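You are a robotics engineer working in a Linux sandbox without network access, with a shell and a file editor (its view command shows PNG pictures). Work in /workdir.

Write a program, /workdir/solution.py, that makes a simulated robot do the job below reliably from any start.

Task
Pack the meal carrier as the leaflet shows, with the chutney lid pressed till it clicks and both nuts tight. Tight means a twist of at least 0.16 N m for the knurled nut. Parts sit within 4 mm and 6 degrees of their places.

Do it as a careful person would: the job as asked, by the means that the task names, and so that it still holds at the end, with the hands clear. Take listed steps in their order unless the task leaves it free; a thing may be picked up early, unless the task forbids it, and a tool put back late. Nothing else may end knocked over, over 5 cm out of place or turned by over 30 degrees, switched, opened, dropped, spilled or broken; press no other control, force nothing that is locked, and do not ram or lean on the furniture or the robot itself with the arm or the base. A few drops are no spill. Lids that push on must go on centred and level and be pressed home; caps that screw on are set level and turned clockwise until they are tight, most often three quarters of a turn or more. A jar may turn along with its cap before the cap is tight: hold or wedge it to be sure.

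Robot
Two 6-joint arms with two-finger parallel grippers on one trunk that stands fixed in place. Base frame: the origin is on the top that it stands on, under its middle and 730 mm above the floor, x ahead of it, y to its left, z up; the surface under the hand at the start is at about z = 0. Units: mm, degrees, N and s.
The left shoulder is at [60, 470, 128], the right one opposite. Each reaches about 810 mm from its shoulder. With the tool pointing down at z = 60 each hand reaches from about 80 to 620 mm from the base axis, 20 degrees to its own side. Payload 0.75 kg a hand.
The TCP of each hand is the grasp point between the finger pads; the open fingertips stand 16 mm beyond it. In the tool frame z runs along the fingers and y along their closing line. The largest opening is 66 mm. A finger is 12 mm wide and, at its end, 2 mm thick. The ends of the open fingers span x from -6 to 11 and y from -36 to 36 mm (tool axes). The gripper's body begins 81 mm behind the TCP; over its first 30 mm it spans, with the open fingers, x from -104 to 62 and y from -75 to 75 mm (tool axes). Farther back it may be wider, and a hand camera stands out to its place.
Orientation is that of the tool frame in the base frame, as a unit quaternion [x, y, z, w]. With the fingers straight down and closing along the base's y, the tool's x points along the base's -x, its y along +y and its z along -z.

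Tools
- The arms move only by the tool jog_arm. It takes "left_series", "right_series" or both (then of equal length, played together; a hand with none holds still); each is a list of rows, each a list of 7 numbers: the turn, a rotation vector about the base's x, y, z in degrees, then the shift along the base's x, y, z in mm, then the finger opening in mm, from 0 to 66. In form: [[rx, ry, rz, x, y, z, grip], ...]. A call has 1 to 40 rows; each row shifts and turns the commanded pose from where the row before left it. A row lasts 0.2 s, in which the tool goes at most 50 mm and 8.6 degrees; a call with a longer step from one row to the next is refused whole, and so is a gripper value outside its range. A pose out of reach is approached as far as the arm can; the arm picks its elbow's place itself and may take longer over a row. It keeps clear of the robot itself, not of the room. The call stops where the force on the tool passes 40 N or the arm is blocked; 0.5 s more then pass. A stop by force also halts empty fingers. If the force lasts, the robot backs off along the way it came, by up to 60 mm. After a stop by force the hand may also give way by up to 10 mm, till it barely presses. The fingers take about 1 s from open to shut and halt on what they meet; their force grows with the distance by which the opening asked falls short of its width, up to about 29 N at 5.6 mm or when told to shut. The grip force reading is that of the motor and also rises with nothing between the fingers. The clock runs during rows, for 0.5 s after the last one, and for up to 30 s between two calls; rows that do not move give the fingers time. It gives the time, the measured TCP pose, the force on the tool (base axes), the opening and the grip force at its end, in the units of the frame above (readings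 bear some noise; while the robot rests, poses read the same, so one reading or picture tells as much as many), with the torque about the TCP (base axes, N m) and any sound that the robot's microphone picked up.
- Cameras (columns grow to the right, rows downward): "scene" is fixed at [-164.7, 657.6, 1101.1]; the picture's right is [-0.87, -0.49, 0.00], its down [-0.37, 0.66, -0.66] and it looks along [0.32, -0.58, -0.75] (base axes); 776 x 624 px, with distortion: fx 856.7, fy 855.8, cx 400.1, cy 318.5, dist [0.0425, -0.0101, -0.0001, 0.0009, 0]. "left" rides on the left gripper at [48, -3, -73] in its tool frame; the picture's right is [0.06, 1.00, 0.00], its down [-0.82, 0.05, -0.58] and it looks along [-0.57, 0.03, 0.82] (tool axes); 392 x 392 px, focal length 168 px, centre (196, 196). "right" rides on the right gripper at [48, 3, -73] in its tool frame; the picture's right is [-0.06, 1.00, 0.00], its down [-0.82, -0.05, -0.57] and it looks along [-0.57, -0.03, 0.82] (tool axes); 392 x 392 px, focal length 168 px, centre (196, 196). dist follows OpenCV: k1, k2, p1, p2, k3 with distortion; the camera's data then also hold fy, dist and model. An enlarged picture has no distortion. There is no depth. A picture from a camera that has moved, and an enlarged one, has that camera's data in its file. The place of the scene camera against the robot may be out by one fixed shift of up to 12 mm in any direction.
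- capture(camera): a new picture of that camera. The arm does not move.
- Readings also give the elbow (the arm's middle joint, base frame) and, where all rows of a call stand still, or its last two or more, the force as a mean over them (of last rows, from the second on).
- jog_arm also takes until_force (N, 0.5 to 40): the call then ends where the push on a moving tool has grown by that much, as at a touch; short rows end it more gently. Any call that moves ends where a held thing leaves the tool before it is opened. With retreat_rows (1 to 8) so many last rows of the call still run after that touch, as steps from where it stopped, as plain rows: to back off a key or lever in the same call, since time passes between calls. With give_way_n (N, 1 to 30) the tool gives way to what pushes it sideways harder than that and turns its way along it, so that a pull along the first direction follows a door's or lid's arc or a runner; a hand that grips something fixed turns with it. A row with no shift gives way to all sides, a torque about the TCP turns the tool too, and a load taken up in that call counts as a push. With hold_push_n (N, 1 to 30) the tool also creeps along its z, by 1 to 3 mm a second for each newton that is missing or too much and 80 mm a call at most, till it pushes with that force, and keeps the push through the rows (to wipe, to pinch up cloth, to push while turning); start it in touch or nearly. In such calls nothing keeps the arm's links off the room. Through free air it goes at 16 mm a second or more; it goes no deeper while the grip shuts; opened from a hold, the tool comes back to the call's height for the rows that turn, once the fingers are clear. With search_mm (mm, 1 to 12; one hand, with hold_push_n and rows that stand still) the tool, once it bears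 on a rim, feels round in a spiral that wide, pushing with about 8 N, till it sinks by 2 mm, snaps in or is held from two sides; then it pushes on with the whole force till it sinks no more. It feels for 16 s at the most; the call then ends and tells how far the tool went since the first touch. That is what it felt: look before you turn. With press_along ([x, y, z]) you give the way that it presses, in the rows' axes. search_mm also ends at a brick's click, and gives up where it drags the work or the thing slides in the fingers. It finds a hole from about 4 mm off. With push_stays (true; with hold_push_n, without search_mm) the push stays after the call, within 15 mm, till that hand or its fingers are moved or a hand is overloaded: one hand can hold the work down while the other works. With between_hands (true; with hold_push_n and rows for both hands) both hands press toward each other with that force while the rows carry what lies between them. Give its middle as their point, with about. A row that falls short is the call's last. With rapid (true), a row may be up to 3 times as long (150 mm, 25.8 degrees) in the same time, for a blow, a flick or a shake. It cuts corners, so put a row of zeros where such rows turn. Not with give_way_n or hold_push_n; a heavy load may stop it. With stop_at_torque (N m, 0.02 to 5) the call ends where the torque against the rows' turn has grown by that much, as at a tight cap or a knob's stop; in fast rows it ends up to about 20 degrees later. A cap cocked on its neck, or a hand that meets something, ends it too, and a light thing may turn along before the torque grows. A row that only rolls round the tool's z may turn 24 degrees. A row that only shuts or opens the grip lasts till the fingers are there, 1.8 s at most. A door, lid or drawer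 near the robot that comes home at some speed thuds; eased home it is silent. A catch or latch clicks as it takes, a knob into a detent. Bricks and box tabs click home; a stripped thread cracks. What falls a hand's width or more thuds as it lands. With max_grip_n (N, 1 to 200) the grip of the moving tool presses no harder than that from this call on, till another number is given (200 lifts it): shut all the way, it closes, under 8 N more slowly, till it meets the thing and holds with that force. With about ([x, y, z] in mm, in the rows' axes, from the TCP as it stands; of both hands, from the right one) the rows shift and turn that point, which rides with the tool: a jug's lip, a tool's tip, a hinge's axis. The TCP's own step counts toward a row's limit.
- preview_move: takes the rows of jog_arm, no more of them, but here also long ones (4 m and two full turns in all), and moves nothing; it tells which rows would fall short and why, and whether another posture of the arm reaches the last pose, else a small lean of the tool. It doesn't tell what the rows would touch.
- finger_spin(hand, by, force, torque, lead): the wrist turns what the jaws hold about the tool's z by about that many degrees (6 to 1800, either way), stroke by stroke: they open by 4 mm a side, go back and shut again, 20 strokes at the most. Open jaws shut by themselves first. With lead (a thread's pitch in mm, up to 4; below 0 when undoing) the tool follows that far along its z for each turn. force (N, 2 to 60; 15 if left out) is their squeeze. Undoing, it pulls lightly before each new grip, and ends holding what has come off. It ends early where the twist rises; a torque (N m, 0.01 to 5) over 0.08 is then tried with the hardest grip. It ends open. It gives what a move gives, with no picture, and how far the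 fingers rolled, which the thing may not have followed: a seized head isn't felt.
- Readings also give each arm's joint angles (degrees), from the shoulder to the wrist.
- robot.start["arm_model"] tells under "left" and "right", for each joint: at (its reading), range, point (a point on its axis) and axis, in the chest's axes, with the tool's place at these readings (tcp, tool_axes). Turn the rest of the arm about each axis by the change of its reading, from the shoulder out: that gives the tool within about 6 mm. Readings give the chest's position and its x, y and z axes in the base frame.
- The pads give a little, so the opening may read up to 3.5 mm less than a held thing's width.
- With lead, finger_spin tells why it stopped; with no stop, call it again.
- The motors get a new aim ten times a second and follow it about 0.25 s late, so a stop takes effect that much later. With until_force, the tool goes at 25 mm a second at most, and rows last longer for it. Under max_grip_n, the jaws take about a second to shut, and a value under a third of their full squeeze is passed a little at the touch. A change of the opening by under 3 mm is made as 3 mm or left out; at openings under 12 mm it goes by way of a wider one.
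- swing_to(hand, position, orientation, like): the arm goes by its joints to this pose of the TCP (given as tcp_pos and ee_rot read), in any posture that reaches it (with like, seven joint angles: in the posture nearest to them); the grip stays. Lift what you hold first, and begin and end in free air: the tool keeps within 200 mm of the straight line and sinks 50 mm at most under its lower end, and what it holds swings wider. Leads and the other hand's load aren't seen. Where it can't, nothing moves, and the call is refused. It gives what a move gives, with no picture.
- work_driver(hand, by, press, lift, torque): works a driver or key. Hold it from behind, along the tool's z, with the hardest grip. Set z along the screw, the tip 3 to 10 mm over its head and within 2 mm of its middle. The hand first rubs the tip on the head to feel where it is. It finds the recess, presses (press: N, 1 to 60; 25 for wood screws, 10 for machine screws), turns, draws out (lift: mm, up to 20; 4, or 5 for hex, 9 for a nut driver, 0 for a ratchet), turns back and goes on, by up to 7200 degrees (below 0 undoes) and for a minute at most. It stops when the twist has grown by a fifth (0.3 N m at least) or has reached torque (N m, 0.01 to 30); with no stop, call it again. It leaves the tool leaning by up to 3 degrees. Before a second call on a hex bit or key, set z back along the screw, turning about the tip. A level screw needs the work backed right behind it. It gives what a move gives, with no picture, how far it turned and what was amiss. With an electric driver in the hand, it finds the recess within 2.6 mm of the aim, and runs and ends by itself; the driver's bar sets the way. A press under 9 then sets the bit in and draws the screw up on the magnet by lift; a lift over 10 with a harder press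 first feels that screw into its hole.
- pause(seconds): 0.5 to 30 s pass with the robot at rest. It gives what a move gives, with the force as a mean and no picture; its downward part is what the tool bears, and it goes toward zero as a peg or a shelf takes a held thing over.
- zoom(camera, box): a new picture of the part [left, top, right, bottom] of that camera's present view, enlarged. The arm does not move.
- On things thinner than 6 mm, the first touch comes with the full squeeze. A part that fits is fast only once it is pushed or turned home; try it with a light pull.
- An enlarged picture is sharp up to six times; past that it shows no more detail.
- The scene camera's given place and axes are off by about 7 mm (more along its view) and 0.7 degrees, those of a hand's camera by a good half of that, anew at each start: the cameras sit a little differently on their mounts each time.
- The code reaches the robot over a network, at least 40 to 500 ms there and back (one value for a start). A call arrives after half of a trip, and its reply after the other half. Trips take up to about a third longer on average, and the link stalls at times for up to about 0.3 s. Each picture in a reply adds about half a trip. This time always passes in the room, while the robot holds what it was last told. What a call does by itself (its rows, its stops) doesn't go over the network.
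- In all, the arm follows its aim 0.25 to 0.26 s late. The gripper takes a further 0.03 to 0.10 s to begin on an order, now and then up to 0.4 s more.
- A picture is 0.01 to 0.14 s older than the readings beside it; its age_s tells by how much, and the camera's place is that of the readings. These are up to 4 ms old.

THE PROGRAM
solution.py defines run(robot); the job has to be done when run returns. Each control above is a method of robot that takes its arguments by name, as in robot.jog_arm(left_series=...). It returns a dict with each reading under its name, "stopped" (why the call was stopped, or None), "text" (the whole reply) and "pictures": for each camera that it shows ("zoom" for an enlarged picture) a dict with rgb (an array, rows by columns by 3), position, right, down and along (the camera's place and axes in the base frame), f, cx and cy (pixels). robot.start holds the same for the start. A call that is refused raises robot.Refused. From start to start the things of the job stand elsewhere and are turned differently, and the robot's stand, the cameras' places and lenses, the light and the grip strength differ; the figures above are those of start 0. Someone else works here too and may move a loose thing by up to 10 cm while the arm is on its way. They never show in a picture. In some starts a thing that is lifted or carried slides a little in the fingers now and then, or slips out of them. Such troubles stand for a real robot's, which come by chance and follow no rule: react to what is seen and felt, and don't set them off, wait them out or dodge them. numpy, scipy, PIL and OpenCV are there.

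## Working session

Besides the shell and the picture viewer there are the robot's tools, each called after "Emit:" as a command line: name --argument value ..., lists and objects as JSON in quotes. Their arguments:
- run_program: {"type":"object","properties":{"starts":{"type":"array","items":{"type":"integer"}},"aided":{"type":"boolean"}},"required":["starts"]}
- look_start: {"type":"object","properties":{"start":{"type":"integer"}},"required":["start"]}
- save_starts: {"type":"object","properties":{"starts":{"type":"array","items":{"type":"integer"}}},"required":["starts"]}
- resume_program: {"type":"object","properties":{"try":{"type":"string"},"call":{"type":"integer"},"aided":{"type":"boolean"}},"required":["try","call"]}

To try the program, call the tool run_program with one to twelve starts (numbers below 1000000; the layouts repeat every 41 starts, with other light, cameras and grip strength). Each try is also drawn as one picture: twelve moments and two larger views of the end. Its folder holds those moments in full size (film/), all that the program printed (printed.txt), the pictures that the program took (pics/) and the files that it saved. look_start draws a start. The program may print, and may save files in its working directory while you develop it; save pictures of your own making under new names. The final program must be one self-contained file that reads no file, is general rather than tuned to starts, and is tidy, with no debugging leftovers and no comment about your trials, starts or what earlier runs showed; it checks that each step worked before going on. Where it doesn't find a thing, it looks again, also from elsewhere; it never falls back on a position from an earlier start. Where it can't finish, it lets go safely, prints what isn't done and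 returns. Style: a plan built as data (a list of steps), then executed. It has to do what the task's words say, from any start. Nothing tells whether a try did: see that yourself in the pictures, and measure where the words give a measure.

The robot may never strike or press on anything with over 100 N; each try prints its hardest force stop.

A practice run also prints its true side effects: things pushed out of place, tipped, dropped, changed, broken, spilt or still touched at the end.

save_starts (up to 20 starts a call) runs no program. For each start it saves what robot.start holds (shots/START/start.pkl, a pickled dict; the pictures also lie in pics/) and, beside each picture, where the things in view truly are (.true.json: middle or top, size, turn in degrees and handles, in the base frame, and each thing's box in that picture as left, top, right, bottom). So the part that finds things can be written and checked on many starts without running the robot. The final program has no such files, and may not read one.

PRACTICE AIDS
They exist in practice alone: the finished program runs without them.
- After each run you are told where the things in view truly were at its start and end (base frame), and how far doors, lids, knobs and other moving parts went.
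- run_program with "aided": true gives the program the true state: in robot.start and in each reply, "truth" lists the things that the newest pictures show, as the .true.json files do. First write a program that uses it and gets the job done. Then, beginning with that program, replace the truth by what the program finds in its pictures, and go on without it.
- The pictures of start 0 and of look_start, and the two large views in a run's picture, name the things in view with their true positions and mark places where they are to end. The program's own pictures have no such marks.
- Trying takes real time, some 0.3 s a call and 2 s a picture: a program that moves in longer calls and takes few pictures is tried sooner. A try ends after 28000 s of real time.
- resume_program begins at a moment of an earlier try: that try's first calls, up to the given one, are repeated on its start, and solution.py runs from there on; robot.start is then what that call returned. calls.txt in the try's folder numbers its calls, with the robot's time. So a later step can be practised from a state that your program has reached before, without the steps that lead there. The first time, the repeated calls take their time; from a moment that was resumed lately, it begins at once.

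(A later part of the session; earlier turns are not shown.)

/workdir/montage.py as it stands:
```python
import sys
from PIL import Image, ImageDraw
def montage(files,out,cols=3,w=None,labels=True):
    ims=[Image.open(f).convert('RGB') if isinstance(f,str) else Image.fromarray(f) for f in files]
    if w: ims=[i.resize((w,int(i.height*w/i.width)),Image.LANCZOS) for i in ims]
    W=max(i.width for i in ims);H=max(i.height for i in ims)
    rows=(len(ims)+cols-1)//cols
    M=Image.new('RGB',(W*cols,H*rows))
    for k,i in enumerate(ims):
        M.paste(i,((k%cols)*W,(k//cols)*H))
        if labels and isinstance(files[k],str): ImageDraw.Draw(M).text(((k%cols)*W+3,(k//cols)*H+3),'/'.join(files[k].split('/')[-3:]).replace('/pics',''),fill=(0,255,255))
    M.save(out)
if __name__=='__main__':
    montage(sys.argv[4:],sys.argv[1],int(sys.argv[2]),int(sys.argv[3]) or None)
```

```bash
cd /workdir && cat src/40_arm.py dev/hooks.py
```

```text
# ---------------------------------------------------------------- the arms

DOWN = pose(np.diag([-1.0, 1.0, -1.0]))
OPEN = 66.0


def hand(place, yaw=0.0, lean=0.0):
    """A tool pose: the camera looks toward yaw, and the fingers point that way by lean from straight down."""
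    return upright(place, yaw) @ turn(Y, -lean) @ DOWN


class Trouble(Exception):
    """A step did not work out."""


class Arm:
    """One arm, moved in true poses: its joints' reading errors are calibrated and their friction is made up for."""

    JOINTS = [0, 1, 3, 4, 5, 6]
    FRICTION = np.radians([0.16, 0.85, 0.42, 0.13, 0.2, 0.2])

    def __init__(self, robot, side):
        self.robot, self.side, self.sign = robot, side, 1 if side == "left" else -1
        model, chest = robot.start["arm_model"][side], np.array(robot.start["chest position"])
        self.zero, self.limits = (np.radians(model[key])[self.JOINTS] for key in ("at", "range"))
        self.pivots, self.axes = np.array(model["point"])[self.JOINTS] + chest, np.array(model["axis"])[self.JOINTS]
        self.axes /= norm(self.axes, axis=1)[:, None]
        self.tool = pose(Rotation.from_matrix(np.transpose(model["tool_axes"])).as_matrix(), model["tcp"] + chest)
        self.offsets, self.slack, self.base = np.zeros(6), np.zeros(6), np.eye(4)
        self.opening, self.load, self.hold = OPEN, None, None
        self.take(robot.start)
        picture = robot.start["pictures"][side]
        self.given_mount = inv(self.pose) @ camera_pose(picture)
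        self.mount = self.seen_mount = find_mount(picture, self.given_mount, self.width)[0]

    def forward(self, angles):
        """The tool's pose at these joint angles, and how each joint turns and shifts it."""
        T, axes, pivots = np.eye(4), [], []
        for axis, pivot, angle in zip(self.axes, self.pivots, angles - self.zero):
            axes.append(T[:3, :3] @ axis)
            pivots.append(apply(T, pivot))
            T = T @ twist(np.r_[axis * angle, 0, 0, 0], pivot)
        T = T @ self.tool
        return T, np.r_[np.transpose(axes), np.cross(axes, T[:3, 3] - pivots).T]

    def solve(self, goal, angles):
        """The joint angles near the given ones that bring the tool to goal, or as near as they can."""
        scale = np.r_[300, 300, 300, 1, 1, 1]
        for _ in range(60):
            now, rates = self.forward(angles)
            rates = rates * scale[:, None]
            step = np.linalg.solve(rates.T @ rates + 25 * np.eye(6), rates.T @ (scale * difference(goal, now)))
            angles = angles + step * min(1, 0.3 / max(abs(step).max(), 1e-9))
            if abs(step).max() < 1e-5:
                break
        return angles

    def posture(self, goal):
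        """The joint angles, with the elbow up and the wrist unwound, for a true pose of the tool."""
        arm, look = goal[:2, 3] - self.pivots[0, :2], -goal[:2, 0]
        heading = np.degrees(np.arctan2(arm[1], arm[0]))
        roll = wrap(np.degrees(np.arctan2(look[1], look[0])) - heading)
        return self.solve(goal, np.radians([-self.sign * heading, 10, 70, 0, 90, self.sign * roll]))

    def strain(self, goal):
        """Below 1 where the arm reaches goal with room to spare in every joint."""
        angles = self.posture(goal)
        miss = norm(difference(goal, self.forward(angles)[0])[3:])
        return max(miss, np.radians(24) / max(angles[2], 1e-3), abs(angles[5]) / np.radians(160),
                   angles[4] / np.radians(122))

    def take(self, reply):
        self.reply, self.width = reply, reply[self.side + "_gripper_width"]
        read = pose(Rotation.from_quat(reply[self.side + "_ee_rot"]).as_matrix(), reply[self.side + "_tcp_pos"])
        self.angles = self.solve(read, np.radians(reply[self.side + "_joint angles"])[self.JOINTS])
        if self.load:
            self.load.pose = self.pose @ self.hold
        return reply

    @property
    def pose(self):
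        return self.base @ self.forward(self.angles + self.offsets)[0]

    def jog(self, rows, **options):
        return self.take(self.robot.jog_arm(**{self.side + "_series": [[*map(float, row), float(self.opening)]
                                                                       for row in rows]}, **options))

    def path(self, goals, pace):
        """Poses along straight lines through the goals, gently started and stopped."""
        now = self.pose
        for goal in goals:
            step = difference(goal, now)
            count = int(1.5 * max(norm(step[3:]) / pace, np.degrees(norm(step[:3])) / min(7.0, pace / 3))) + 1
            for share in np.arange(1, count + 1) / count:
                yield blend(now, goal, share * share * (3 - 2 * share))
            now = goal

    def move(self, *goals, pace=35.0, **options):
        """Goes through the goals; tells why the robot stopped early, if it did.

        Each joint's command leads by that joint's friction while it moves, and lets up at the end."""
        start, angles, lead, commands = self.angles, self.angles, self.slack, [self.angles + self.slack]
        for point in self.path(goals, pace):
            ahead = self.solve(inv(self.base) @ point, angles + self.offsets) - self.offsets
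            angles, lead = ahead, np.clip(lead + 3.5 * (ahead - angles), -self.FRICTION, self.FRICTION)
            commands.append(angles + lead)
        rows, poses = [], [self.forward(command)[0] for command in [*commands, commands[-1], angles]]
        for before, after in zip(poses, poses[1:]):
            step = difference(after, before) * np.r_[[180 / np.pi] * 3, 1, 1, 1]
            pieces = int(max(norm(step[:3]) / 8.5, norm(step[3:]) / 49)) + 1
            rows += [step / pieces] * pieces
        for first in range(0, len(rows), 40):
            if self.jog(rows[first:first + 40], **options)["stopped"]:
                self.slack = np.zeros(6)
                return self.reply["stopped"]
        slid = abs(self.angles - start) > 0.3 * self.FRICTION
        self.slack = np.clip(np.where(slid, 0.5, 1) * (angles - self.angles), -self.FRICTION, self.FRICTION)
        return None

    def go(self, *goals, pace=35.0, within=None):
        """A move through free air; with within (mm), it is corrected till the tool rests that near to the last goal."""
        stopped = self.move(*goals, pace=pace)
        for _ in range(6 if within else 0):
            miss = difference(goals[-1], self.pose)
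            if stopped or max(norm(miss[3:5]), abs(miss[5]) / 2, 70 * norm(miss[:3])) < within:
                break
            stopped = self.move(goals[-1], pace=pace)
        if stopped:
            raise Trouble(f"the {self.side} arm was stopped ({stopped})")

    def grip(self, opening, force=200):
        self.opening = opening
        self.jog([np.zeros(6)] * 2, max_grip_n=force)

    def look(self, points=None):
        """A view from the hand's camera; with points, enlarged to the part of the picture that holds them."""
        box = None
        if points is not None:
            whole = self.robot.start["pictures"][self.side]
            local, size = apply(inv(self.pose @ self.mount), points), len(whole["rgb"])
            pixels = np.clip(local[:, :2] / np.maximum(local[:, 2:], 1) * whole["f"] + size / 2, 0, size)
            side = int(np.clip(np.ptp(pixels, axis=0).max(), size / 4, size))
            corner = np.clip((pixels.min(0) + pixels.max(0) - side) / 2, 0, size - side).astype(int).tolist()
            box = [*corner, corner[0] + side, corner[1] + side] if side < 0.85 * size else None
        reply = self.robot.zoom(camera=self.side, box=box) if box else self.robot.capture(camera=self.side)
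        picture = reply["pictures"]["zoom" if box else self.side]
        self.angles = self.solve(camera_pose(picture) @ inv(self.given_mount), self.angles)
        if self.load:
            self.load.pose = self.pose @ self.hold
        view = View(picture, self.pose @ self.mount, self.angles)
        Fingers(self.width, self.pose).mask(view)
        return view

    def calibrate(self, views, parts):
        """Finds the joints' offsets and the camera's mount from views that were fitted to the parts."""
        spread = np.r_[np.radians([0.5, 0.6, 0.6, 1.5, 1.5, 4, 0.2, 0.2, 0.2]), 0.7, 0.5, 0.7, np.radians(10), 40, 40]
        noise = np.r_[np.radians([0.2] * 3), 1, 1, 1]
        middle = np.mean([part.pose[:3, 3] for part in parts], axis=0)

        def unpack(state):
            x = state * spread
            return x[:6], twist(x[6:12], self.seen_mount[:3, 3]) @ self.seen_mount, twist(np.r_[0, 0, x[12:], 0], middle)

        def misses(state):
            offsets, mount, motion = unpack(state)
            each = np.ravel([difference(motion @ view.pose, self.forward(view.angles + offsets)[0] @ mount) / noise
                             for view in views])
            return np.r_[2 * np.arcsinh(each / 2), state]

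        self.offsets, self.mount, motion = unpack(least_squares(misses, np.zeros(len(spread)), x_scale=1.0).x)
        for body in [*views, *parts]:
            body.pose = motion @ body.pose



# ======== development hooks (not part of the final program)
import pickle, time, traceback
np.set_printoptions(precision=1,suppress=True,linewidth=220)
_LOG=open('log.txt','w');_REC=[];_TRUTH={}
KIND={'meal carrier frame':'frame','rice meal tin':'rice tin','lentil meal tin':'lentil tin','date meal tin':'date tin','meal carrier lid':'carrier lid','carrying handle':'handle','chutney pot':'chutney pot','chutney lid':'chutney lid','knurled nut':'nut','carrier spoon':'spoon'}
def log(*a): print(*a,file=_LOG,flush=True)
def d6(d): return 'rot %s mm %s'%(np.degrees(d[:3]).round(1),d[3:].round(1))
def p6(T): return '%s rv %s'%(T[:3,3].round(1),np.degrees(Rotation.from_matrix(T[:3,:3]).as_rotvec()).round(1))
class Spy:
    def __init__(s,r): s._r=r;s.start=r.start;s.Refused=r.Refused;s.n=0;s.pics=0;s.truth=r.start.get('truth')
    def __getattr__(s,name):
        f=getattr(s._r,name)
        def call(**k):
            s.n+=1
            r=f(**k)
            if r.get('truth') is not None and r.get('pictures'): s.truth=r['truth']
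            extra=[l for l in r['text'].split('\n') if l and not l.startswith(('left_','right_','chest','clock','left joints allow','right joints allow'))]
            if name in('zoom','capture'):
                s.pics+=1;log(' #%d %s'%(s.n,name),k)
            else:
                h='left' if 'left_series' in k or k.get('hand')=='left' else 'right'
                o={a:b for a,b in k.items() if 'series' not in a}
                if h+'_tcp_pos' in r: log(' #%d t=%.0f %s %s'%(s.n,r['clock'],name[:3],h[0]),len(k.get(h+'_series',[])),o or '',r[h+'_tcp_pos'],'F',r[h+'_force'],'w',r[h+'_gripper_width'],r[h+'_grasp_force'],r['stopped'] or '',extra or '')
            return r
        return call
_look=Arm.look
def look(self,*a,**k):
    v=_look(self,*a,**k);v.n=self.robot.n;v.side=self.side;v.truth=self.robot.truth;v.tool=self.pose;v.width=self.width;v.first=v.pose
    _REC.append(v);return v
Arm.look=look
_refine=Fit.refine
def refine(self,*a,**k):
    _refine(self,*a,**k)
    for v in self.views:
        v.fit=[(p.name,p.kind,p.pose,round(self.support.get((v,p),0),2),self.count.get((v,p),0)) for p in self.screens if isinstance(p,Part)]
    return self
Fit.refine=refine
def dump():
    out=[dict(n=v.n,side=v.side,png=cv2.imencode('.png',v.rgb)[1],f=v.focal,cx=v.centre[0],cy=v.centre[1],pose=v.pose,first=v.first,angles=v.angles,truth=v.truth,tool=v.tool,width=v.width,clear=np.packbits(v.clear),fit=getattr(v,'fit',[])) for v in _REC]
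    pickle.dump(out,open('views.pkl','wb'))
def true_parts(truth):
    out=[]
    for t in truth or []:
        if t['name'] not in KIND: continue
        T=upright([*t['centre'][:2],t['foot_top_z'][0]],t['yaw'])
        if 'frame' in t['name']: T=T@shift(y=13.6)
        out.append(Part(KIND[t['name']],place=T))
    return out
_run=run
def run(robot):
    spy=Spy(robot);t=time.process_time()
    try: _run(spy)
    except Exception: log(traceback.format_exc());print(traceback.format_exc()[-600:])
    finally: dump();print('calls',spy.n,'pics',spy.pics,'cpu %.0f'%(time.process_time()-t))
```

```bash
cd /workdir && cat dev/mech1.py dev/show.py dev/lib.py
```

```text
WORK = upright((225, -40, 0), 180)
def bounds(parts, margin=15):
    pts=np.vstack([p.edges(p.pose[:3,3]+[300,0,300],8)[0] for p in parts])
    return np.vstack([pts+d for d in margin*np.vstack([np.eye(3),-np.eye(3)])])
class Cell:
    def __init__(s, robot):
        s.robot=robot;s.arms={k:Arm(robot,k) for k in('left','right')};s.parts={};s.packed=[]
    def other(s,arm): return s.arms['left' if arm.side=='right' else 'right']
    def post(s,arm): return hand((225,-40+arm.sign*160,270),-90*arm.sign,40)
    def survey(s,arm):
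        g=arm.sign;y=235 if g>0 else -305;views=[];mine=[]
        for goal in (hand((300,y,270)),hand((210,y+g*30,200),-g*20,25),hand((330,y-g*60,220),g*80,0),hand((340,y+g*40,220),-g*95,15)):
            arm.go(goal);v=arm.look();views.append(v)
            if mine: f=Fit([v],mine,[Freedom([v],arm.pose[:3,3],2.5,5)]).search(5000).refine((3,2,1.5,1))
            new=[]
            for t in true_parts(v.truth):
                if t.kind in('frame','spoon') or (t.pose[1,3]>-40)!=(g>0): continue
                if any(p.kind==t.kind and norm(p.pose[:2,3]-t.pose[:2,3])<45 for p in mine): continue
                new.append(t)
            if not mine:
                Fit([v],new,[Freedom([v],arm.pose[:3,3],3,6)]).search(5000).refine((3,2,1.5,1))
            mine+=new
            f=Fit(views,mine,[Freedom([w],w.eye,3,6) for w in views]+[sliding([p],5,3) for p in mine]).refine()
            arm.calibrate(views,mine)
            log('survey',arm.side,[round(f.quality(view=w),2) for w in views],np.degrees(arm.offsets))
        for w in views: log('  resid',d6(difference(w.pose,arm.forward(w.angles+arm.offsets)[0]@arm.mount)))
        for p in mine:
            name=p.kind if p.kind not in s.parts else p.kind+'2';p.name=name;s.parts[name]=p;log(name,p6(p.pose))
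        for t in true_parts(v.truth):
            if t.kind in('frame','spoon') and t.kind not in s.parts: s.parts[t.kind]=t
    def locate(s,arm,part,deg=6,mm=5):
        v=arm.look(bounds([part]));before=part.pose
        others=[p for p in s.parts.values() if p is not part and norm(p.pose[:2,3]-part.pose[:2,3])<200]
        for t in true_parts(v.truth):
            if t.kind==part.kind and 15<norm(t.pose[:2,3]-part.pose[:2,3])<(110 if t.kind!='nut' else 0): part.pose=t.pose;log('MOVED')
        f=Fit([v],[part],[sliding([part],deg,mm)],others).search().refine((2,1.5))
        f=Fit([v],[part],[sliding([part],deg,mm),Freedom([v],v.eye,0.2,0.7)],others).refine()
        part.pose=arm.pose@arm.mount@inv(v.pose)@part.pose;v.pose=arm.pose@arm.mount
        part.pose=upright([*part.pose[:2,3],before[2,3]],yaw_of(part.pose))
        log('locate',part.name,round(f.quality(),2),d6(difference(part.pose,before)))
    def pick(s,arm,part,grips,opening,force=200,clear=30,lift=30):
        grip=min(grips,key=lambda G:arm.strain(part.pose@G));goal=part.pose@grip
        over=lambda z: shift(z=z-goal[2,3])@goal
        high=max(min(arm.pose[2,3],230),goal[2,3]+120,170)
        arm.opening=OPEN
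        if part.kind=='frame': high=200
        arm.go(over(high+15),over(high))
        s.locate(arm,part);goal=part.pose@grip
        arm.opening=opening
        arm.go(shift(z=clear+10)@goal,shift(z=clear)@goal,within=1)
        s.locate(arm,part,2,2);goal=part.pose@grip
        arm.go(goal,pace=10,within=1)
        log('at grip',d6(difference(goal,arm.pose)))
        s.other(arm).look(bounds([part],60))
        arm.grip(0,force)
        arm.hold=inv(arm.pose)@part.pose;arm.load=part
        arm.go(shift(z=lift)@arm.pose,pace=10)
        s.inhand(arm)
    def inhand(s,arm):
        part=arm.load;v=arm.look();before=part.pose
        f=Fit([v],[part],[Freedom([part],arm.pose[:3,3],3,1.5)]).search().refine()
        arm.hold=inv(arm.pose)@part.pose
        log('inhand',part.name,round(f.quality(),2),d6(twist_at(part.pose,before,arm.pose)),'tilt %.1f'%tilt_of(part.pose))
    def watch(s,arm,wide=1):
        obs=s.other(arm);part=arm.load;held=[part] if part else []
        vo=obs.look(bounds(s.packed+held,10));Fingers(arm.width,arm.pose).mask(vo);vh=arm.look()
        Fit([vo],s.packed,[Freedom([vo],s.packed[0].pose[:3,3],0.5*wide,2*wide)],held).search().refine((2,1.5))
        Fit([vh],s.packed,[Freedom([vh]+held,arm.pose[:3,3],0.4*wide,2*wide)],held).search().refine((2,1.5))
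        if held: Fit([vo,vh],held,[Freedom(held,arm.pose[:3,3],1.5,1.2)],s.packed).search().refine((2,1.5))
        fr=[Freedom([vo],s.packed[0].pose[:3,3],0.5,2),Freedom([vh]+held,arm.pose[:3,3],0.4,2)]+([Freedom(held,arm.pose[:3,3],1.5,1)] if held else [])
        f=Fit([vo,vh],s.packed+held,fr).refine()
        for a,v in((obs,vo),(arm,vh)):
            fix=v.pose@inv(a.pose@a.mount);log('  fix',a.side,d6(difference(fix@a.pose,a.pose)));a.base=fix@a.base
        if part: old=arm.pose@arm.hold;arm.hold=inv(arm.pose)@part.pose;log('  slip',d6(twist_at(part.pose,old,arm.pose)))
        log('watch',{(k[0].side[0],k[1].name):(round(q,2),f.count[k]) for k,q in f.support.items()})
    def place(s,arm,seat,over,opening,away=60):
        part=arm.load;frame=s.parts['frame']
        goal=lambda z: shift(z=z-seat[2,3])@frame.pose@seat@inv(arm.hold)
        arm.go(shift(z=max(0,goal(over+35)[2,3]-arm.pose[2,3]))@arm.pose,goal(over+35),goal(over+8),pace=25)
        for i in range(5):
            arm.go(goal(over+(8 if i==0 else 0)),pace=10,within=.5);s.watch(arm,2 if i==0 else 1)
            miss=difference(shift(z=over-seat[2,3])@frame.pose@seat,part.pose);log('miss',d6(miss))
            if i and norm(miss[3:5])+72*abs(miss[2])<1: break
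        arm.move(goal(over-20),pace=4,until_force=8);s.watch(arm)
        log('miss',d6(difference(shift(z=over-20-seat[2,3])@frame.pose@seat,part.pose)))
        log(arm.move(goal(seat[2,3]-5),pace=5,until_force=8));s.watch(arm)
        log('seated',p6(inv(frame.pose)@part.pose))
        arm.load=None;arm.grip(opening);s.packed.append(part)
        arm.go(shift(z=225-arm.pose[2,3])@arm.pose,pace=20);arm.base=np.eye(4);arm.opening=OPEN;arm.go(s.post(arm))
        s.other(arm).look(bounds(s.packed))
def twist_at(a,b,at): return difference(a@inv(b)@at,at)
def run(robot):
    c=Cell(robot);L,R=c.arms['left'],c.arms['right']
    for a in(L,R): c.survey(a)
    L.go(c.post(L))
    frame=c.parts['frame']
    c.pick(R,frame,[hand((0,-72,36),180)],45,clear=35,lift=10)
    R.go(shift(z=10)@WORK@inv(R.hold),pace=20,within=1);R.move(shift(z=-3)@WORK@inv(R.hold),pace=4)
    R.load=None;R.grip(45);frame.pose=upright([*frame.pose[:2,3],0],yaw_of(frame.pose));c.packed=[frame]
    R.go(shift(z=215-R.pose[2,3]-25)@R.pose);R.opening=OPEN
    R.go(hand((225,10,200),0),hand((225,-120,240),40,10),c.post(R))
    c.locate(R,frame)
    for name,arm,z in(('rice tin',L,5),('lentil tin',R,47)):
        part=c.parts[name];g=-arm.sign
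        c.pick(arm,part,[hand((0,g*50.7,46),180),hand((0,-g*50.7,46),0)],22)
        seat=min((upright((0,0,z),y) for y in(0,180)),key=lambda S:arm.strain(shift(z=130)@frame.pose@S@inv(arm.hold)))
        c.place(arm,seat,143,11)
import sys;sys.path.insert(0,'/workdir/dev')
from lib import *
def load(run):
    d=glob.glob(f'/workdir/runs/{run}*')[0] if not os.path.exists(run) else run
    out={}
    for e in pickle.load(open(d+'/views.pkl','rb')):
        v=View(dict(rgb=cv2.imdecode(e['png'],-1),f=e['f'],cx=e['cx'],cy=e['cy']),e['pose'],e['angles'])
        v.clear=np.unpackbits(e['clear'])[:v.clear.size].reshape(v.clear.shape)
        v.e=e;v.parts=[Part(n,k,T) for n,k,T,_,_ in e['fit']];out[e['n']]=v
    return out
if __name__=='__main__':
    V=load(sys.argv[1]);cols=int(sys.argv[2]);scale=float(sys.argv[3]);ims=[]
    for a in sys.argv[4:]:
        raw=a.endswith('r');v=V[int(a.rstrip('r'))]
        im=overlay(v,[] if raw else v.parts,scale);cv2.putText(im,a+v.e['side'][0],(4,16),0,.55,(255,0,255),2);ims.append(im)
    montage(ims,'/tmp/m.png',cols)
import glob,sys,pickle,os
_root='/workdir'
sys.path.insert(0,_root)
for _f in sorted(glob.glob(_root+'/src/*.py')): exec(compile(open(_f).read(),_f,'exec'))
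from montage import montage
np.set_printoptions(precision=2,suppress=True,linewidth=200)
KIND={'meal carrier frame':'frame','rice meal tin':'rice tin','lentil meal tin':'lentil tin','date meal tin':'date tin','meal carrier lid':'carrier lid','carrying handle':'handle','chutney pot':'chutney pot','chutney lid':'chutney lid','knurled nut':'nut','carrier spoon':'spoon'}
def true_parts(truth):
    out=[]
    for t in truth:
        if t['name'] not in KIND: continue
        T=upright([*t['centre'][:2],t['foot_top_z'][0]],t['yaw'])
        if 'frame' in t['name']: T=T@shift(y=13.6)
        out.append(Part(KIND[t['name']],place=T))
    return out
def overlay(view,parts,scale=1.5,screens=(),col=(0,255,0)):
    im=cv2.resize(view.rgb,None,fx=scale,fy=scale,interpolation=cv2.INTER_CUBIC)
    f=Fit([view],parts,[Freedom([view],view.eye,1,1)],screens)
    for _,_,px,_,_ in f.samples(4):
        for u in px: cv2.circle(im,(int((u[0]*scale-.5)*16),int((u[1]*scale-.5)*16)),9,col,-1,cv2.LINE_AA,4)
    return im
def tool_read(r,h): return pose(Rotation.from_quat(r[h+'_ee_rot']).as_matrix(),r[h+'_tcp_pos'])
def plot(Y,title='',w=450,h=300):
    Y=np.array(Y,float).reshape(len(Y),-1);im=np.full((h,w,3),255,np.uint8);lo,hi=Y.min(),Y.max();hi+=1e-9
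    fy=lambda y:int(h-12-(y-lo)/(hi-lo)*(h-36));st=10**np.floor(np.log10((hi-lo)/2));st*=2 if (hi-lo)/st>10 else 1
    for g in np.arange(np.ceil(lo/st),hi/st)*st: cv2.line(im,(0,fy(g)),(w,fy(g)),(215,215,215));cv2.putText(im,'%.3g'%g,(0,fy(g)),0,.35,(0,0,0))
    for y,c in zip(Y.T,[(0,0,220),(230,120,0),(0,160,0),(220,0,0),(150,0,200),(100,100,100)]):
        P=np.array([(int(30+i*(w-40)/max(1,len(y)-1)),fy(v)) for i,v in enumerate(y)]);cv2.polylines(im,[P],False,c,1,cv2.LINE_AA)
        for p in P: cv2.circle(im,tuple(map(int,p)),2,c,-1)
    cv2.putText(im,title,(30,14),0,.45,(0,0,0));return im
```

View /workdir/start0/pics/000_scene.png

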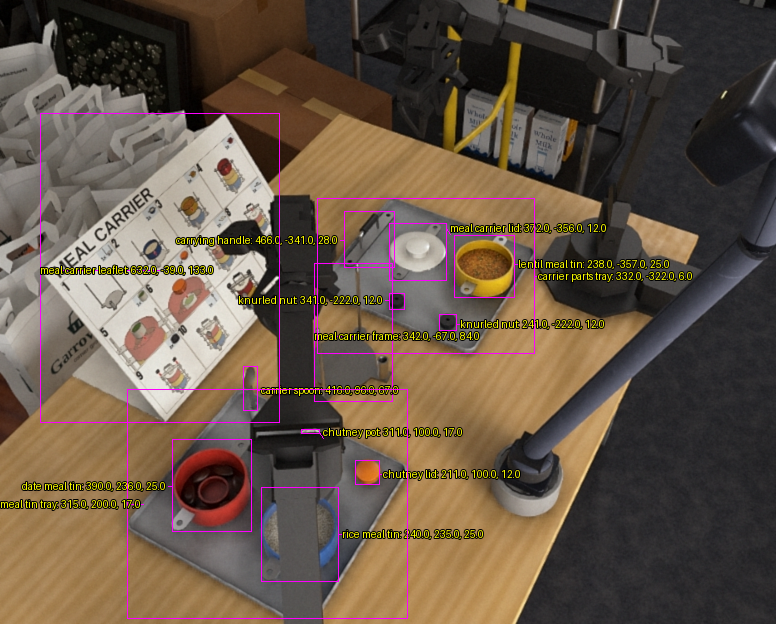

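```bash
cd /workdir && cat shots/0/pics/*scene*.true.json | head -c 5000; ls shots/0/pics; cat dev/under.py; ls runs/009_start3; cat runs/009_start3/log.txt | cut -c1-200 | tail -60
```

```text
{"time_s": 0.0, "things": [{"name": "meal carrier frame", "centre": [342.0, -67.0, 84.0], "size": [166.0, 139.0, 168.0], "yaw": -83.0, "tilt": 0, "foot_top_z": [0.0, 168.0], "box": [314, 263, 392, 401]}, {"name": "rice meal tin", "centre": [240.0, 235.0, 25.0], "size": [166.0, 105.0, 42.0], "yaw": -90.0, "tilt": 0, "foot_top_z": [4.0, 46.0], "box": [261, 487, 338, 581]}, {"name": "lentil meal tin", "centre": [238.0, -357.0, 25.0], "size": [166.0, 105.0, 42.0], "yaw": -90.0, "tilt": 0, "foot_top_z": [4.0, 46.0], "box": [454, 235, 514, 297]}, {"name": "date meal tin", "centre": [390.0, 236.0, 25.0], "size": [166.0, 105.0, 42.0], "yaw": -90.0, "tilt": 0, "foot_top_z": [4.0, 46.0], "box": [172, 439, 251, 531]}, {"name": "chutney pot", "centre": [311.0, 100.0, 17.0], "size": [37.0, 37.0, 26.0], "yaw": -90.0, "tilt": 0, "foot_top_z": [4.0, 30.0], "box": [301, 429, 319, 433]}, {"name": "meal carrier lid", "centre": [372.0, -356.0, 12.0], "size": [166.0, 104.0, 16.0], "yaw": -90.0, "tilt": 0, "foot_top_z": [4.0, 20.0], "box": [389, 223, 446, 280]}, {"name": "carrying handle", "centre": [466.0, -341.0, 28.0], "size": [166.0, 22.0, 47.0], "yaw": -90.0, "tilt": 0, "foot_top_z": [4.0, 51.0], "box": [344, 211, 394, 267]}, {"name": "carrier spoon", "centre": [416.0, 96.0, 67.0], "size": [30.0, 8.0, 127.0], "yaw": -90.0, "tilt": 0, "foot_top_z": [4.0, 131.0], "box": [243, 366, 257, 410]}, {"name": "chutney lid", "centre": [211.0, 100.0, 12.0], "size": [36.0, 36.0, 15.0], "yaw": -90.0, "tilt": 0, "foot_top_z": [4.0, 19.0], "box": [355, 460, 379, 484]}, {"name": "knurled nut", "centre": [241.0, -222.0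, 12.0], "size": [28.0, 28.0, 15.0], "yaw": -90.0, "tilt": 0, "foot_top_z": [4.0, 19.0], "box": [439, 314, 456, 330]}, {"name": "knurled nut", "centre": [341.0, -222.0, 12.0], "size": [28.0, 28.0, 15.0], "yaw": -90.0, "tilt": 0, "foot_top_z": [4.0, 19.0], "box": [389, 293, 404, 309]}, {"name": "meal tin tray", "centre": [315.0, 200.0, 17.0], "size": [280.0, 310.0, 34.0], "yaw": -90.0, "tilt": 0, "foot_top_z": [0.0, 34.0], "box": [127, 389, 407, 618]}, {"name": "carrier parts tray", "centre": [332.0, -322.0, 6.0], "size": [280.0, 310.0, 12.0], "yaw": -90.0, "tilt": 0, "foot_top_z": [0.0, 12.0], "box": [317, 198, 534, 353]}, {"name": "meal carrier leaflet", "centre": [632.0, -39.0, 133.0], "size": [420.0, 193.0, 265.0], "yaw": -90.0, "tilt": 0, "foot_top_z": [0.0, 265.0], "box": [40, 113, 279, 422]}]}000_left.json
000_left.png
000_left.true.json
000_right.json
000_right.png
000_right.true.json
000_scene.json
000_scene.png
000_scene.true.json
def run(robot):
    c=Cell(robot);L,R=c.arms['left'],c.arms['right']
    for a in(L,R): c.survey(a)
    for name,arm,grips,op,force,clear in (('rice tin',L,[hand((0,-50.7,45),180),hand((0,50.7,45),0)],22,200,30),('chutney lid',L,[hand((0,0,22),0)],56,12,25),('chutney pot',L,[hand((0,0,33),0)],56,12,25),
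        ('spoon',L,[hand((0,0,118),0)],30,12,40),('nut',R,[hand((0,0,21),180)],50,15,25),('carrier lid',R,[hand((0,0,21),180)],64,200,25),('handle',R,[hand((0,0,46),180)],40,200,30)):
        part=c.parts[name];g=arm.sign;obs=c.other(arm)
        obs.opening=OPEN;obs.go(hand((200,-g*160-30,240),90*g,55),hand((200,-g*130-30,130),90*g,55))
        c.pick(arm,part,grips,op,force,clear,lift=45)
        back=arm.pose;up=shift(z=230-back[2,3])@back
        arm.go(up,hand((200,g*60-30,215 if name!='spoon' else 250),0 if name!='spoon' else 45))
        obs.look(bounds([part],8));arm.look()
        if name in('rice tin','spoon'):
            obs.go(hand((200,-g*130-30,part.pose[2,3]),90*g,55));obs.look(bounds([part],8))
            obs.look(apply(part.pose,[(x,0,z) for x in((35,65) if name!='spoon' else(-20,20)) for z in(-10,20)]))
        arm.go(up,back,within=1);arm.move(shift(z=-46)@back,pace=5);arm.load=None;arm.grip(op);arm.go(up)
        arm.go(hand((250,g*250,250),0))
        obs.go(hand((200,-g*200-30,260),90*g,20))
calls.txt
film
film.png
log.txt
pics
printed.txt
solution.py
views.pkl
 #166 t=301 jog r 1  [371.7, -373.0, 49.1] F [3.6, 1.1, -1.6] w 66.0 0.0  
 #167 t=302 jog r 1  [372.2, -372.2, 49.6] F [-1.9, -0.3, -1.3] w 66.0 0.0  
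 #168 zoom {'camera': 'right', 'box': [74, 0, 325, 251]}
MOVED
locate carrier lid 0.36 rot [ 0.   0.  -0.3] mm [ 3.  -7.2  0. ]
 #169 t=304 jog r 5  [375.3, -379.4, 23.9] F [-0.3, 1.1, 2.1] w 66.0 0.1  
 #170 t=305 jog r 1  [374.9, -379.5, 24.2] F [4.3, 1.0, 0.5] w 66.0 0.0  
 #171 t=305 jog r 1  [375.1, -379.1, 24.8] F [-2.5, -0.2, -1.2] w 66.0 0.0  
 #172 t=306 jog r 1  [374.5, -378.5, 24.9] F [-2.7, -1.2, 0.6] w 66.0 0.1  
at grip rot [-0.   0.1  0.1] mm [-0.3  0.  -0.9]
 #173 zoom {'camera': 'left', 'box': [198, 108, 296, 206]}
 #174 t=308 jog r 2 {'max_grip_n': 200} [374.8, -377.6, 25.0] F [-1.3, -0.7, 4.0] w 42.5 33.4  
 #175 t=310 jog r 7  [374.4, -378.0, 68.3] F [0.9, 0.5, -4.1] w 42.5 32.7  
 #176 capture {'camera': 'right'}
inhand carrier lid 0.84 rot [0.1 0.3 0.1] mm [0.3 4.1 0.1] tilt 0.4
 #177 t=316 jog r 27  [219.1, -95.3, 211.5] F [-1.1, -3.6, -3.0] w 42.5 32.8  
 #178 zoom {'camera': 'left', 'box': [141, 184, 251, 294]}
 #179 capture {'camera': 'right'}
 #180 t=323 jog r 27  [370.5, -375.5, 67.0] F [0.6, 0.6, 1.3] w 42.5 33.0  
 #181 t=324 jog r 1  [372.6, -376.4, 63.9] F [4.8, 2.3, -1.3] w 42.5 33.0  
 #182 t=324 jog r 1  [373.9, -376.1, 67.1] F [2.9, 1.8, -2.0] w 42.5 33.0  
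 #183 t=328 jog r 14  [373.2, -376.1, 25.8] F [1.4, 0.0, 3.8] w 42.5 32.9  
 #184 t=329 jog r 2 {'max_grip_n': 200} [372.9, -376.3, 25.3] F [0.7, 0.5, 2.1] w 64.5 0.1  
 #185 t=331 jog r 9  [379.5, -375.9, 227.5] F [1.2, 0.3, -2.8] w 64.5 0.1  
 #186 t=336 jog r 20  [262.5, -256.6, 253.8] F [-1.6, -0.3, -1.6] w 64.5 0.1  
 #187 t=338 jog l 8  [201.2, 173.3, 258.6] F [-1.3, 2.7, -3.0] w 66.0 0.1  
 #188 t=341 jog l 13  [190.7, 101.7, 125.1] F [0.2, 0.8, 1.4] w 66.0 0.1  
 #189 t=346 jog r 21  [468.6, -361.4, 226.5] F [5.9, 1.1, 1.9] w 64.5 0.1  
 #190 zoom {'camera': 'right', 'box': [123, 41, 256, 174]}
MOVED
locate handle 0.65 rot [0. 0. 0.] mm [ -0.  -14.1   0. ]
 #191 t=348 jog r 7  [462.9, -378.6, 81.2] F [1.1, -0.2, 1.9] w 39.5 0.0  
 #192 t=349 jog r 1  [463.0, -377.6, 75.1] F [-4.6, -1.2, -0.7] w 39.5 0.1  
 #193 t=350 jog r 1  [466.5, -373.5, 78.7] F [-0.2, -0.4, -1.4] w 39.5 0.0  
 #194 t=351 jog r 1  [465.5, -375.5, 77.0] F [4.8, 1.7, -1.0] w 39.5 0.1  
 #195 zoom {'camera': 'right', 'box': [74, 0, 306, 232]}
locate handle 0.63 rot [ 0.   0.  -0.3] mm [ 2.1 -1.   0. ]
 #196 t=352 jog r 5  [467.1, -378.5, 49.2] F [-0.2, 0.6, 1.1] w 39.5 0.1  
 #197 t=353 jog r 1  [466.2, -375.7, 48.3] F [-3.7, -1.1, 0.1] w 39.5 0.1  
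 #198 t=354 jog r 1  [468.7, -376.3, 49.3] F [-3.8, -0.2, 0.4] w 39.5 0.0  
 #199 t=355 jog r 1  [468.6, -376.2, 49.3] F [-1.8, -0.4, 0.2] w 39.5 0.0  
 #200 t=356 jog r 1  [468.5, -376.1, 49.2] F [1.0, -0.6, 0.5] w 39.5 0.0  
at grip rot [-0.   0.   0.1] mm [-0.8  0.5 -0.1]
 #201 zoom {'camera': 'left', 'box': [230, 115, 328, 213]}
 #202 t=357 jog r 2 {'max_grip_n': 200} [467.1, -376.1, 47.4] F [2.2, 0.3, 0.6] w 11.0 32.7  
 #203 t=359 jog r 7  [468.0, -375.4, 89.3] F [0.6, -0.3, -4.1] w 10.8 32.7  
 #204 capture {'camera': 'right'}
inhand handle 0.49 rot [2.9 0.2 0.2] mm [ 0.2 -0.2  1.3] tilt 3.0
 #205 t=365 jog r 26  [219.8, -93.8, 218.8] F [-1.3, -4.1, -3.1] w 10.8 33.0  
 #206 zoom {'camera': 'left', 'box': [141, 185, 251, 295]}
 #207 capture {'camera': 'right'}
 #208 t=371 jog r 26  [464.7, -373.7, 84.6] F [0.7, 0.2, 0.0] w 10.8 33.2  
 #209 t=372 jog r 1  [466.9, -372.9, 82.1] F [4.7, 1.0, -1.2] w 10.8 33.2  
 #210 t=373 jog r 1  [467.3, -374.0, 85.2] F [5.6, 1.7, -2.6] w 10.8 32.4  
 #211 t=374 jog r 1  [467.1, -373.9, 89.1] F [5.0, 1.6, -1.4] w 10.8 33.0  
 #212 t=377 jog r 14  [467.4, -373.9, 46.0] F [0.3, 0.0, -0.9] w 10.8 32.9  
 #213 t=378 jog r 2 {'max_grip_n': 200} [467.2, -374.1, 45.7] F [1.1, 0.4, 1.7] w 39.8 0.0  
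 #214 t=381 jog r 8  [472.9, -373.0, 226.8] F [-1.9, 0.5, -2.8] w 39.8 0.0  
 #215 t=385 jog r 20  [264.5, -260.0, 251.9] F [2.1, 2.8, 1.8] w 39.8 0.0  
 #216 t=388 jog l 8  [200.4, 174.1, 256.0] F [-2.2, 2.7, -2.5] w 66.0 0.2  
```

```bash
cd /workdir && grep -n -E "zoom|capture|locate|inhand" runs/009_start3/log.txt | cut -c1-130 | sed -n 1,75p
```

```text
2: #2 capture {'camera': 'left'}
5: #4 capture {'camera': 'left'}
8: #6 capture {'camera': 'left'}
11: #8 capture {'camera': 'left'}
22: #10 capture {'camera': 'right'}
25: #12 capture {'camera': 'right'}
28: #14 capture {'camera': 'right'}
31: #16 capture {'camera': 'right'}
44: #19 zoom {'camera': 'left', 'box': [73, 9, 242, 178]}
45:locate rice tin 0.83 rot [ 0.   0.  -0.1] mm [-1.1  0.6  0. ]
49: #23 zoom {'camera': 'left', 'box': [0, 0, 249, 249]}
50:locate rice tin 0.63 rot [ 0.   0.  -0.4] mm [-0.  -1.2  0. ]
55: #27 zoom {'camera': 'right', 'box': [127, 116, 225, 214]}
58: #30 capture {'camera': 'left'}
59:inhand rice tin 0.51 rot [-0.9 -0.5 -3.9] mm [ 0.5  0.3 -0.3] tilt 1.0
61: #32 zoom {'camera': 'right', 'box': [137, 184, 271, 318]}
62: #33 capture {'camera': 'left'}
64: #35 zoom {'camera': 'right', 'box': [139, 149, 272, 282]}
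65: #36 zoom {'camera': 'right', 'box': [117, 154, 215, 252]}
77: #48 zoom {'camera': 'left', 'box': [152, 65, 250, 163]}
78:locate chutney lid 0.82 rot [ 0.  0. -0.] mm [ 0.3 -0.9  0. ]
82: #52 zoom {'camera': 'left', 'box': [148, 102, 249, 203]}
83:locate chutney lid 0.96 rot [ 0.  0. -0.] mm [-0.4 -0.8  0. ]
88: #56 zoom {'camera': 'right', 'box': [130, 98, 228, 196]}
91: #59 capture {'camera': 'left'}
92:inhand chutney lid 0.77 rot [-0.4  0.3 -0. ] mm [ 0.4 -1.9  0.4] tilt 0.8
94: #61 zoom {'camera': 'right', 'box': [152, 198, 250, 296]}
95: #62 capture {'camera': 'left'}
109: #76 zoom {'camera': 'left', 'box': [153, 67, 251, 165]}
110:locate chutney pot 0.69 rot [0. 0. 0.] mm [-1.   1.3  0. ]
114: #80 zoom {'camera': 'left', 'box': [145, 98, 250, 203]}
115:locate chutney pot 0.55 rot [ 0.  0. -0.] mm [-0.6 -2.1  0. ]
120: #84 zoom {'camera': 'right', 'box': [85, 101, 183, 199]}
123: #87 capture {'camera': 'left'}
124:inhand chutney pot 0.91 rot [-0.9 -0.   0.1] mm [ 0.9 -1.5 -0.8] tilt 0.6
126: #89 zoom {'camera': 'right', 'box': [149, 196, 247, 294]}
127: #90 capture {'camera': 'left'}
139: #102 zoom {'camera': 'left', 'box': [152, 80, 250, 178]}
140:locate spoon 0.29 rot [0.  0.  4.7] mm [0.5 0.9 0. ]
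148: #110 zoom {'camera': 'left', 'box': [151, 100, 249, 198]}
149:locate spoon 0.41 rot [ 0.   0.  -0.4] mm [1.7 0.6 0. ]
153: #113 zoom {'camera': 'right', 'box': [39, 122, 146, 229]}
156: #116 capture {'camera': 'left'}
157:inhand spoon 0.43 rot [2.5 0.9 0.5] mm [0.7 0.  0.5] tilt 2.5
159: #118 zoom {'camera': 'right', 'box': [156, 191, 254, 289]}
160: #119 capture {'camera': 'left'}
162: #121 zoom {'camera': 'right', 'box': [156, 184, 254, 282]}
163: #122 zoom {'camera': 'right', 'box': [155, 147, 253, 245]}
176: #135 zoom {'camera': 'right', 'box': [149, 69, 247, 167]}
177:locate nut 0.91 rot [ 0.  0. -0.] mm [-1.9 -0.3  0. ]
183: #141 zoom {'camera': 'right', 'box': [149, 118, 247, 216]}
184:locate nut 0.76 rot [0. 0. 0.] mm [3.9 0.3 0. ]
189: #145 zoom {'camera': 'left', 'box': [165, 100, 263, 198]}
192: #148 capture {'camera': 'right'}
193:inhand nut 0.93 rot [-0.1  0.4  0.1] mm [ 0.2 -1.1 -1.1] tilt 0.3
195: #150 zoom {'camera': 'left', 'box': [141, 191, 239, 289]}
196: #151 capture {'camera': 'right'}
207: #162 zoom {'camera': 'right', 'box': [125, 37, 258, 170]}
208:locate carrier lid 0.93 rot [0.  0.  0.1] mm [-0.   1.2  0. ]
214: #168 zoom {'camera': 'right', 'box': [74, 0, 325, 251]}
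216:locate carrier lid 0.36 rot [ 0.   0.  -0.3] mm [ 3.  -7.2  0. ]
222: #173 zoom {'camera': 'left', 'box': [198, 108, 296, 206]}
225: #176 capture {'camera': 'right'}
226:inhand carrier lid 0.84 rot [0.1 0.3 0.1] mm [0.3 4.1 0.1] tilt 0.4
228: #178 zoom {'camera': 'left', 'box': [141, 184, 251, 294]}
229: #179 capture {'camera': 'right'}
240: #190 zoom {'camera': 'right', 'box': [123, 41, 256, 174]}
242:locate handle 0.65 rot [0. 0. 0.] mm [ -0.  -14.1   0. ]
247: #195 zoom {'camera': 'right', 'box': [74, 0, 306, 232]}
248:locate handle 0.63 rot [ 0.   0.  -0.3] mm [ 2.1 -1.   0. ]
255: #201 zoom {'camera': 'left', 'box': [230, 115, 328, 213]}
258: #204 capture {'camera': 'right'}
259:inhand handle 0.49 rot [2.9 0.2 0.2] mm [ 0.2 -0.2  1.3] tilt 3.0
261: #206 zoom {'camera': 'left', 'box': [141, 185, 251, 295]}
262: #207 capture {'camera': 'right'}
```

```bash
cd /workdir && python dev/show.py 009 4 1.0 102r 110r 116r 118r 119r 121r 122r 113r 102 110 118 121
```

```text
(no output)
```

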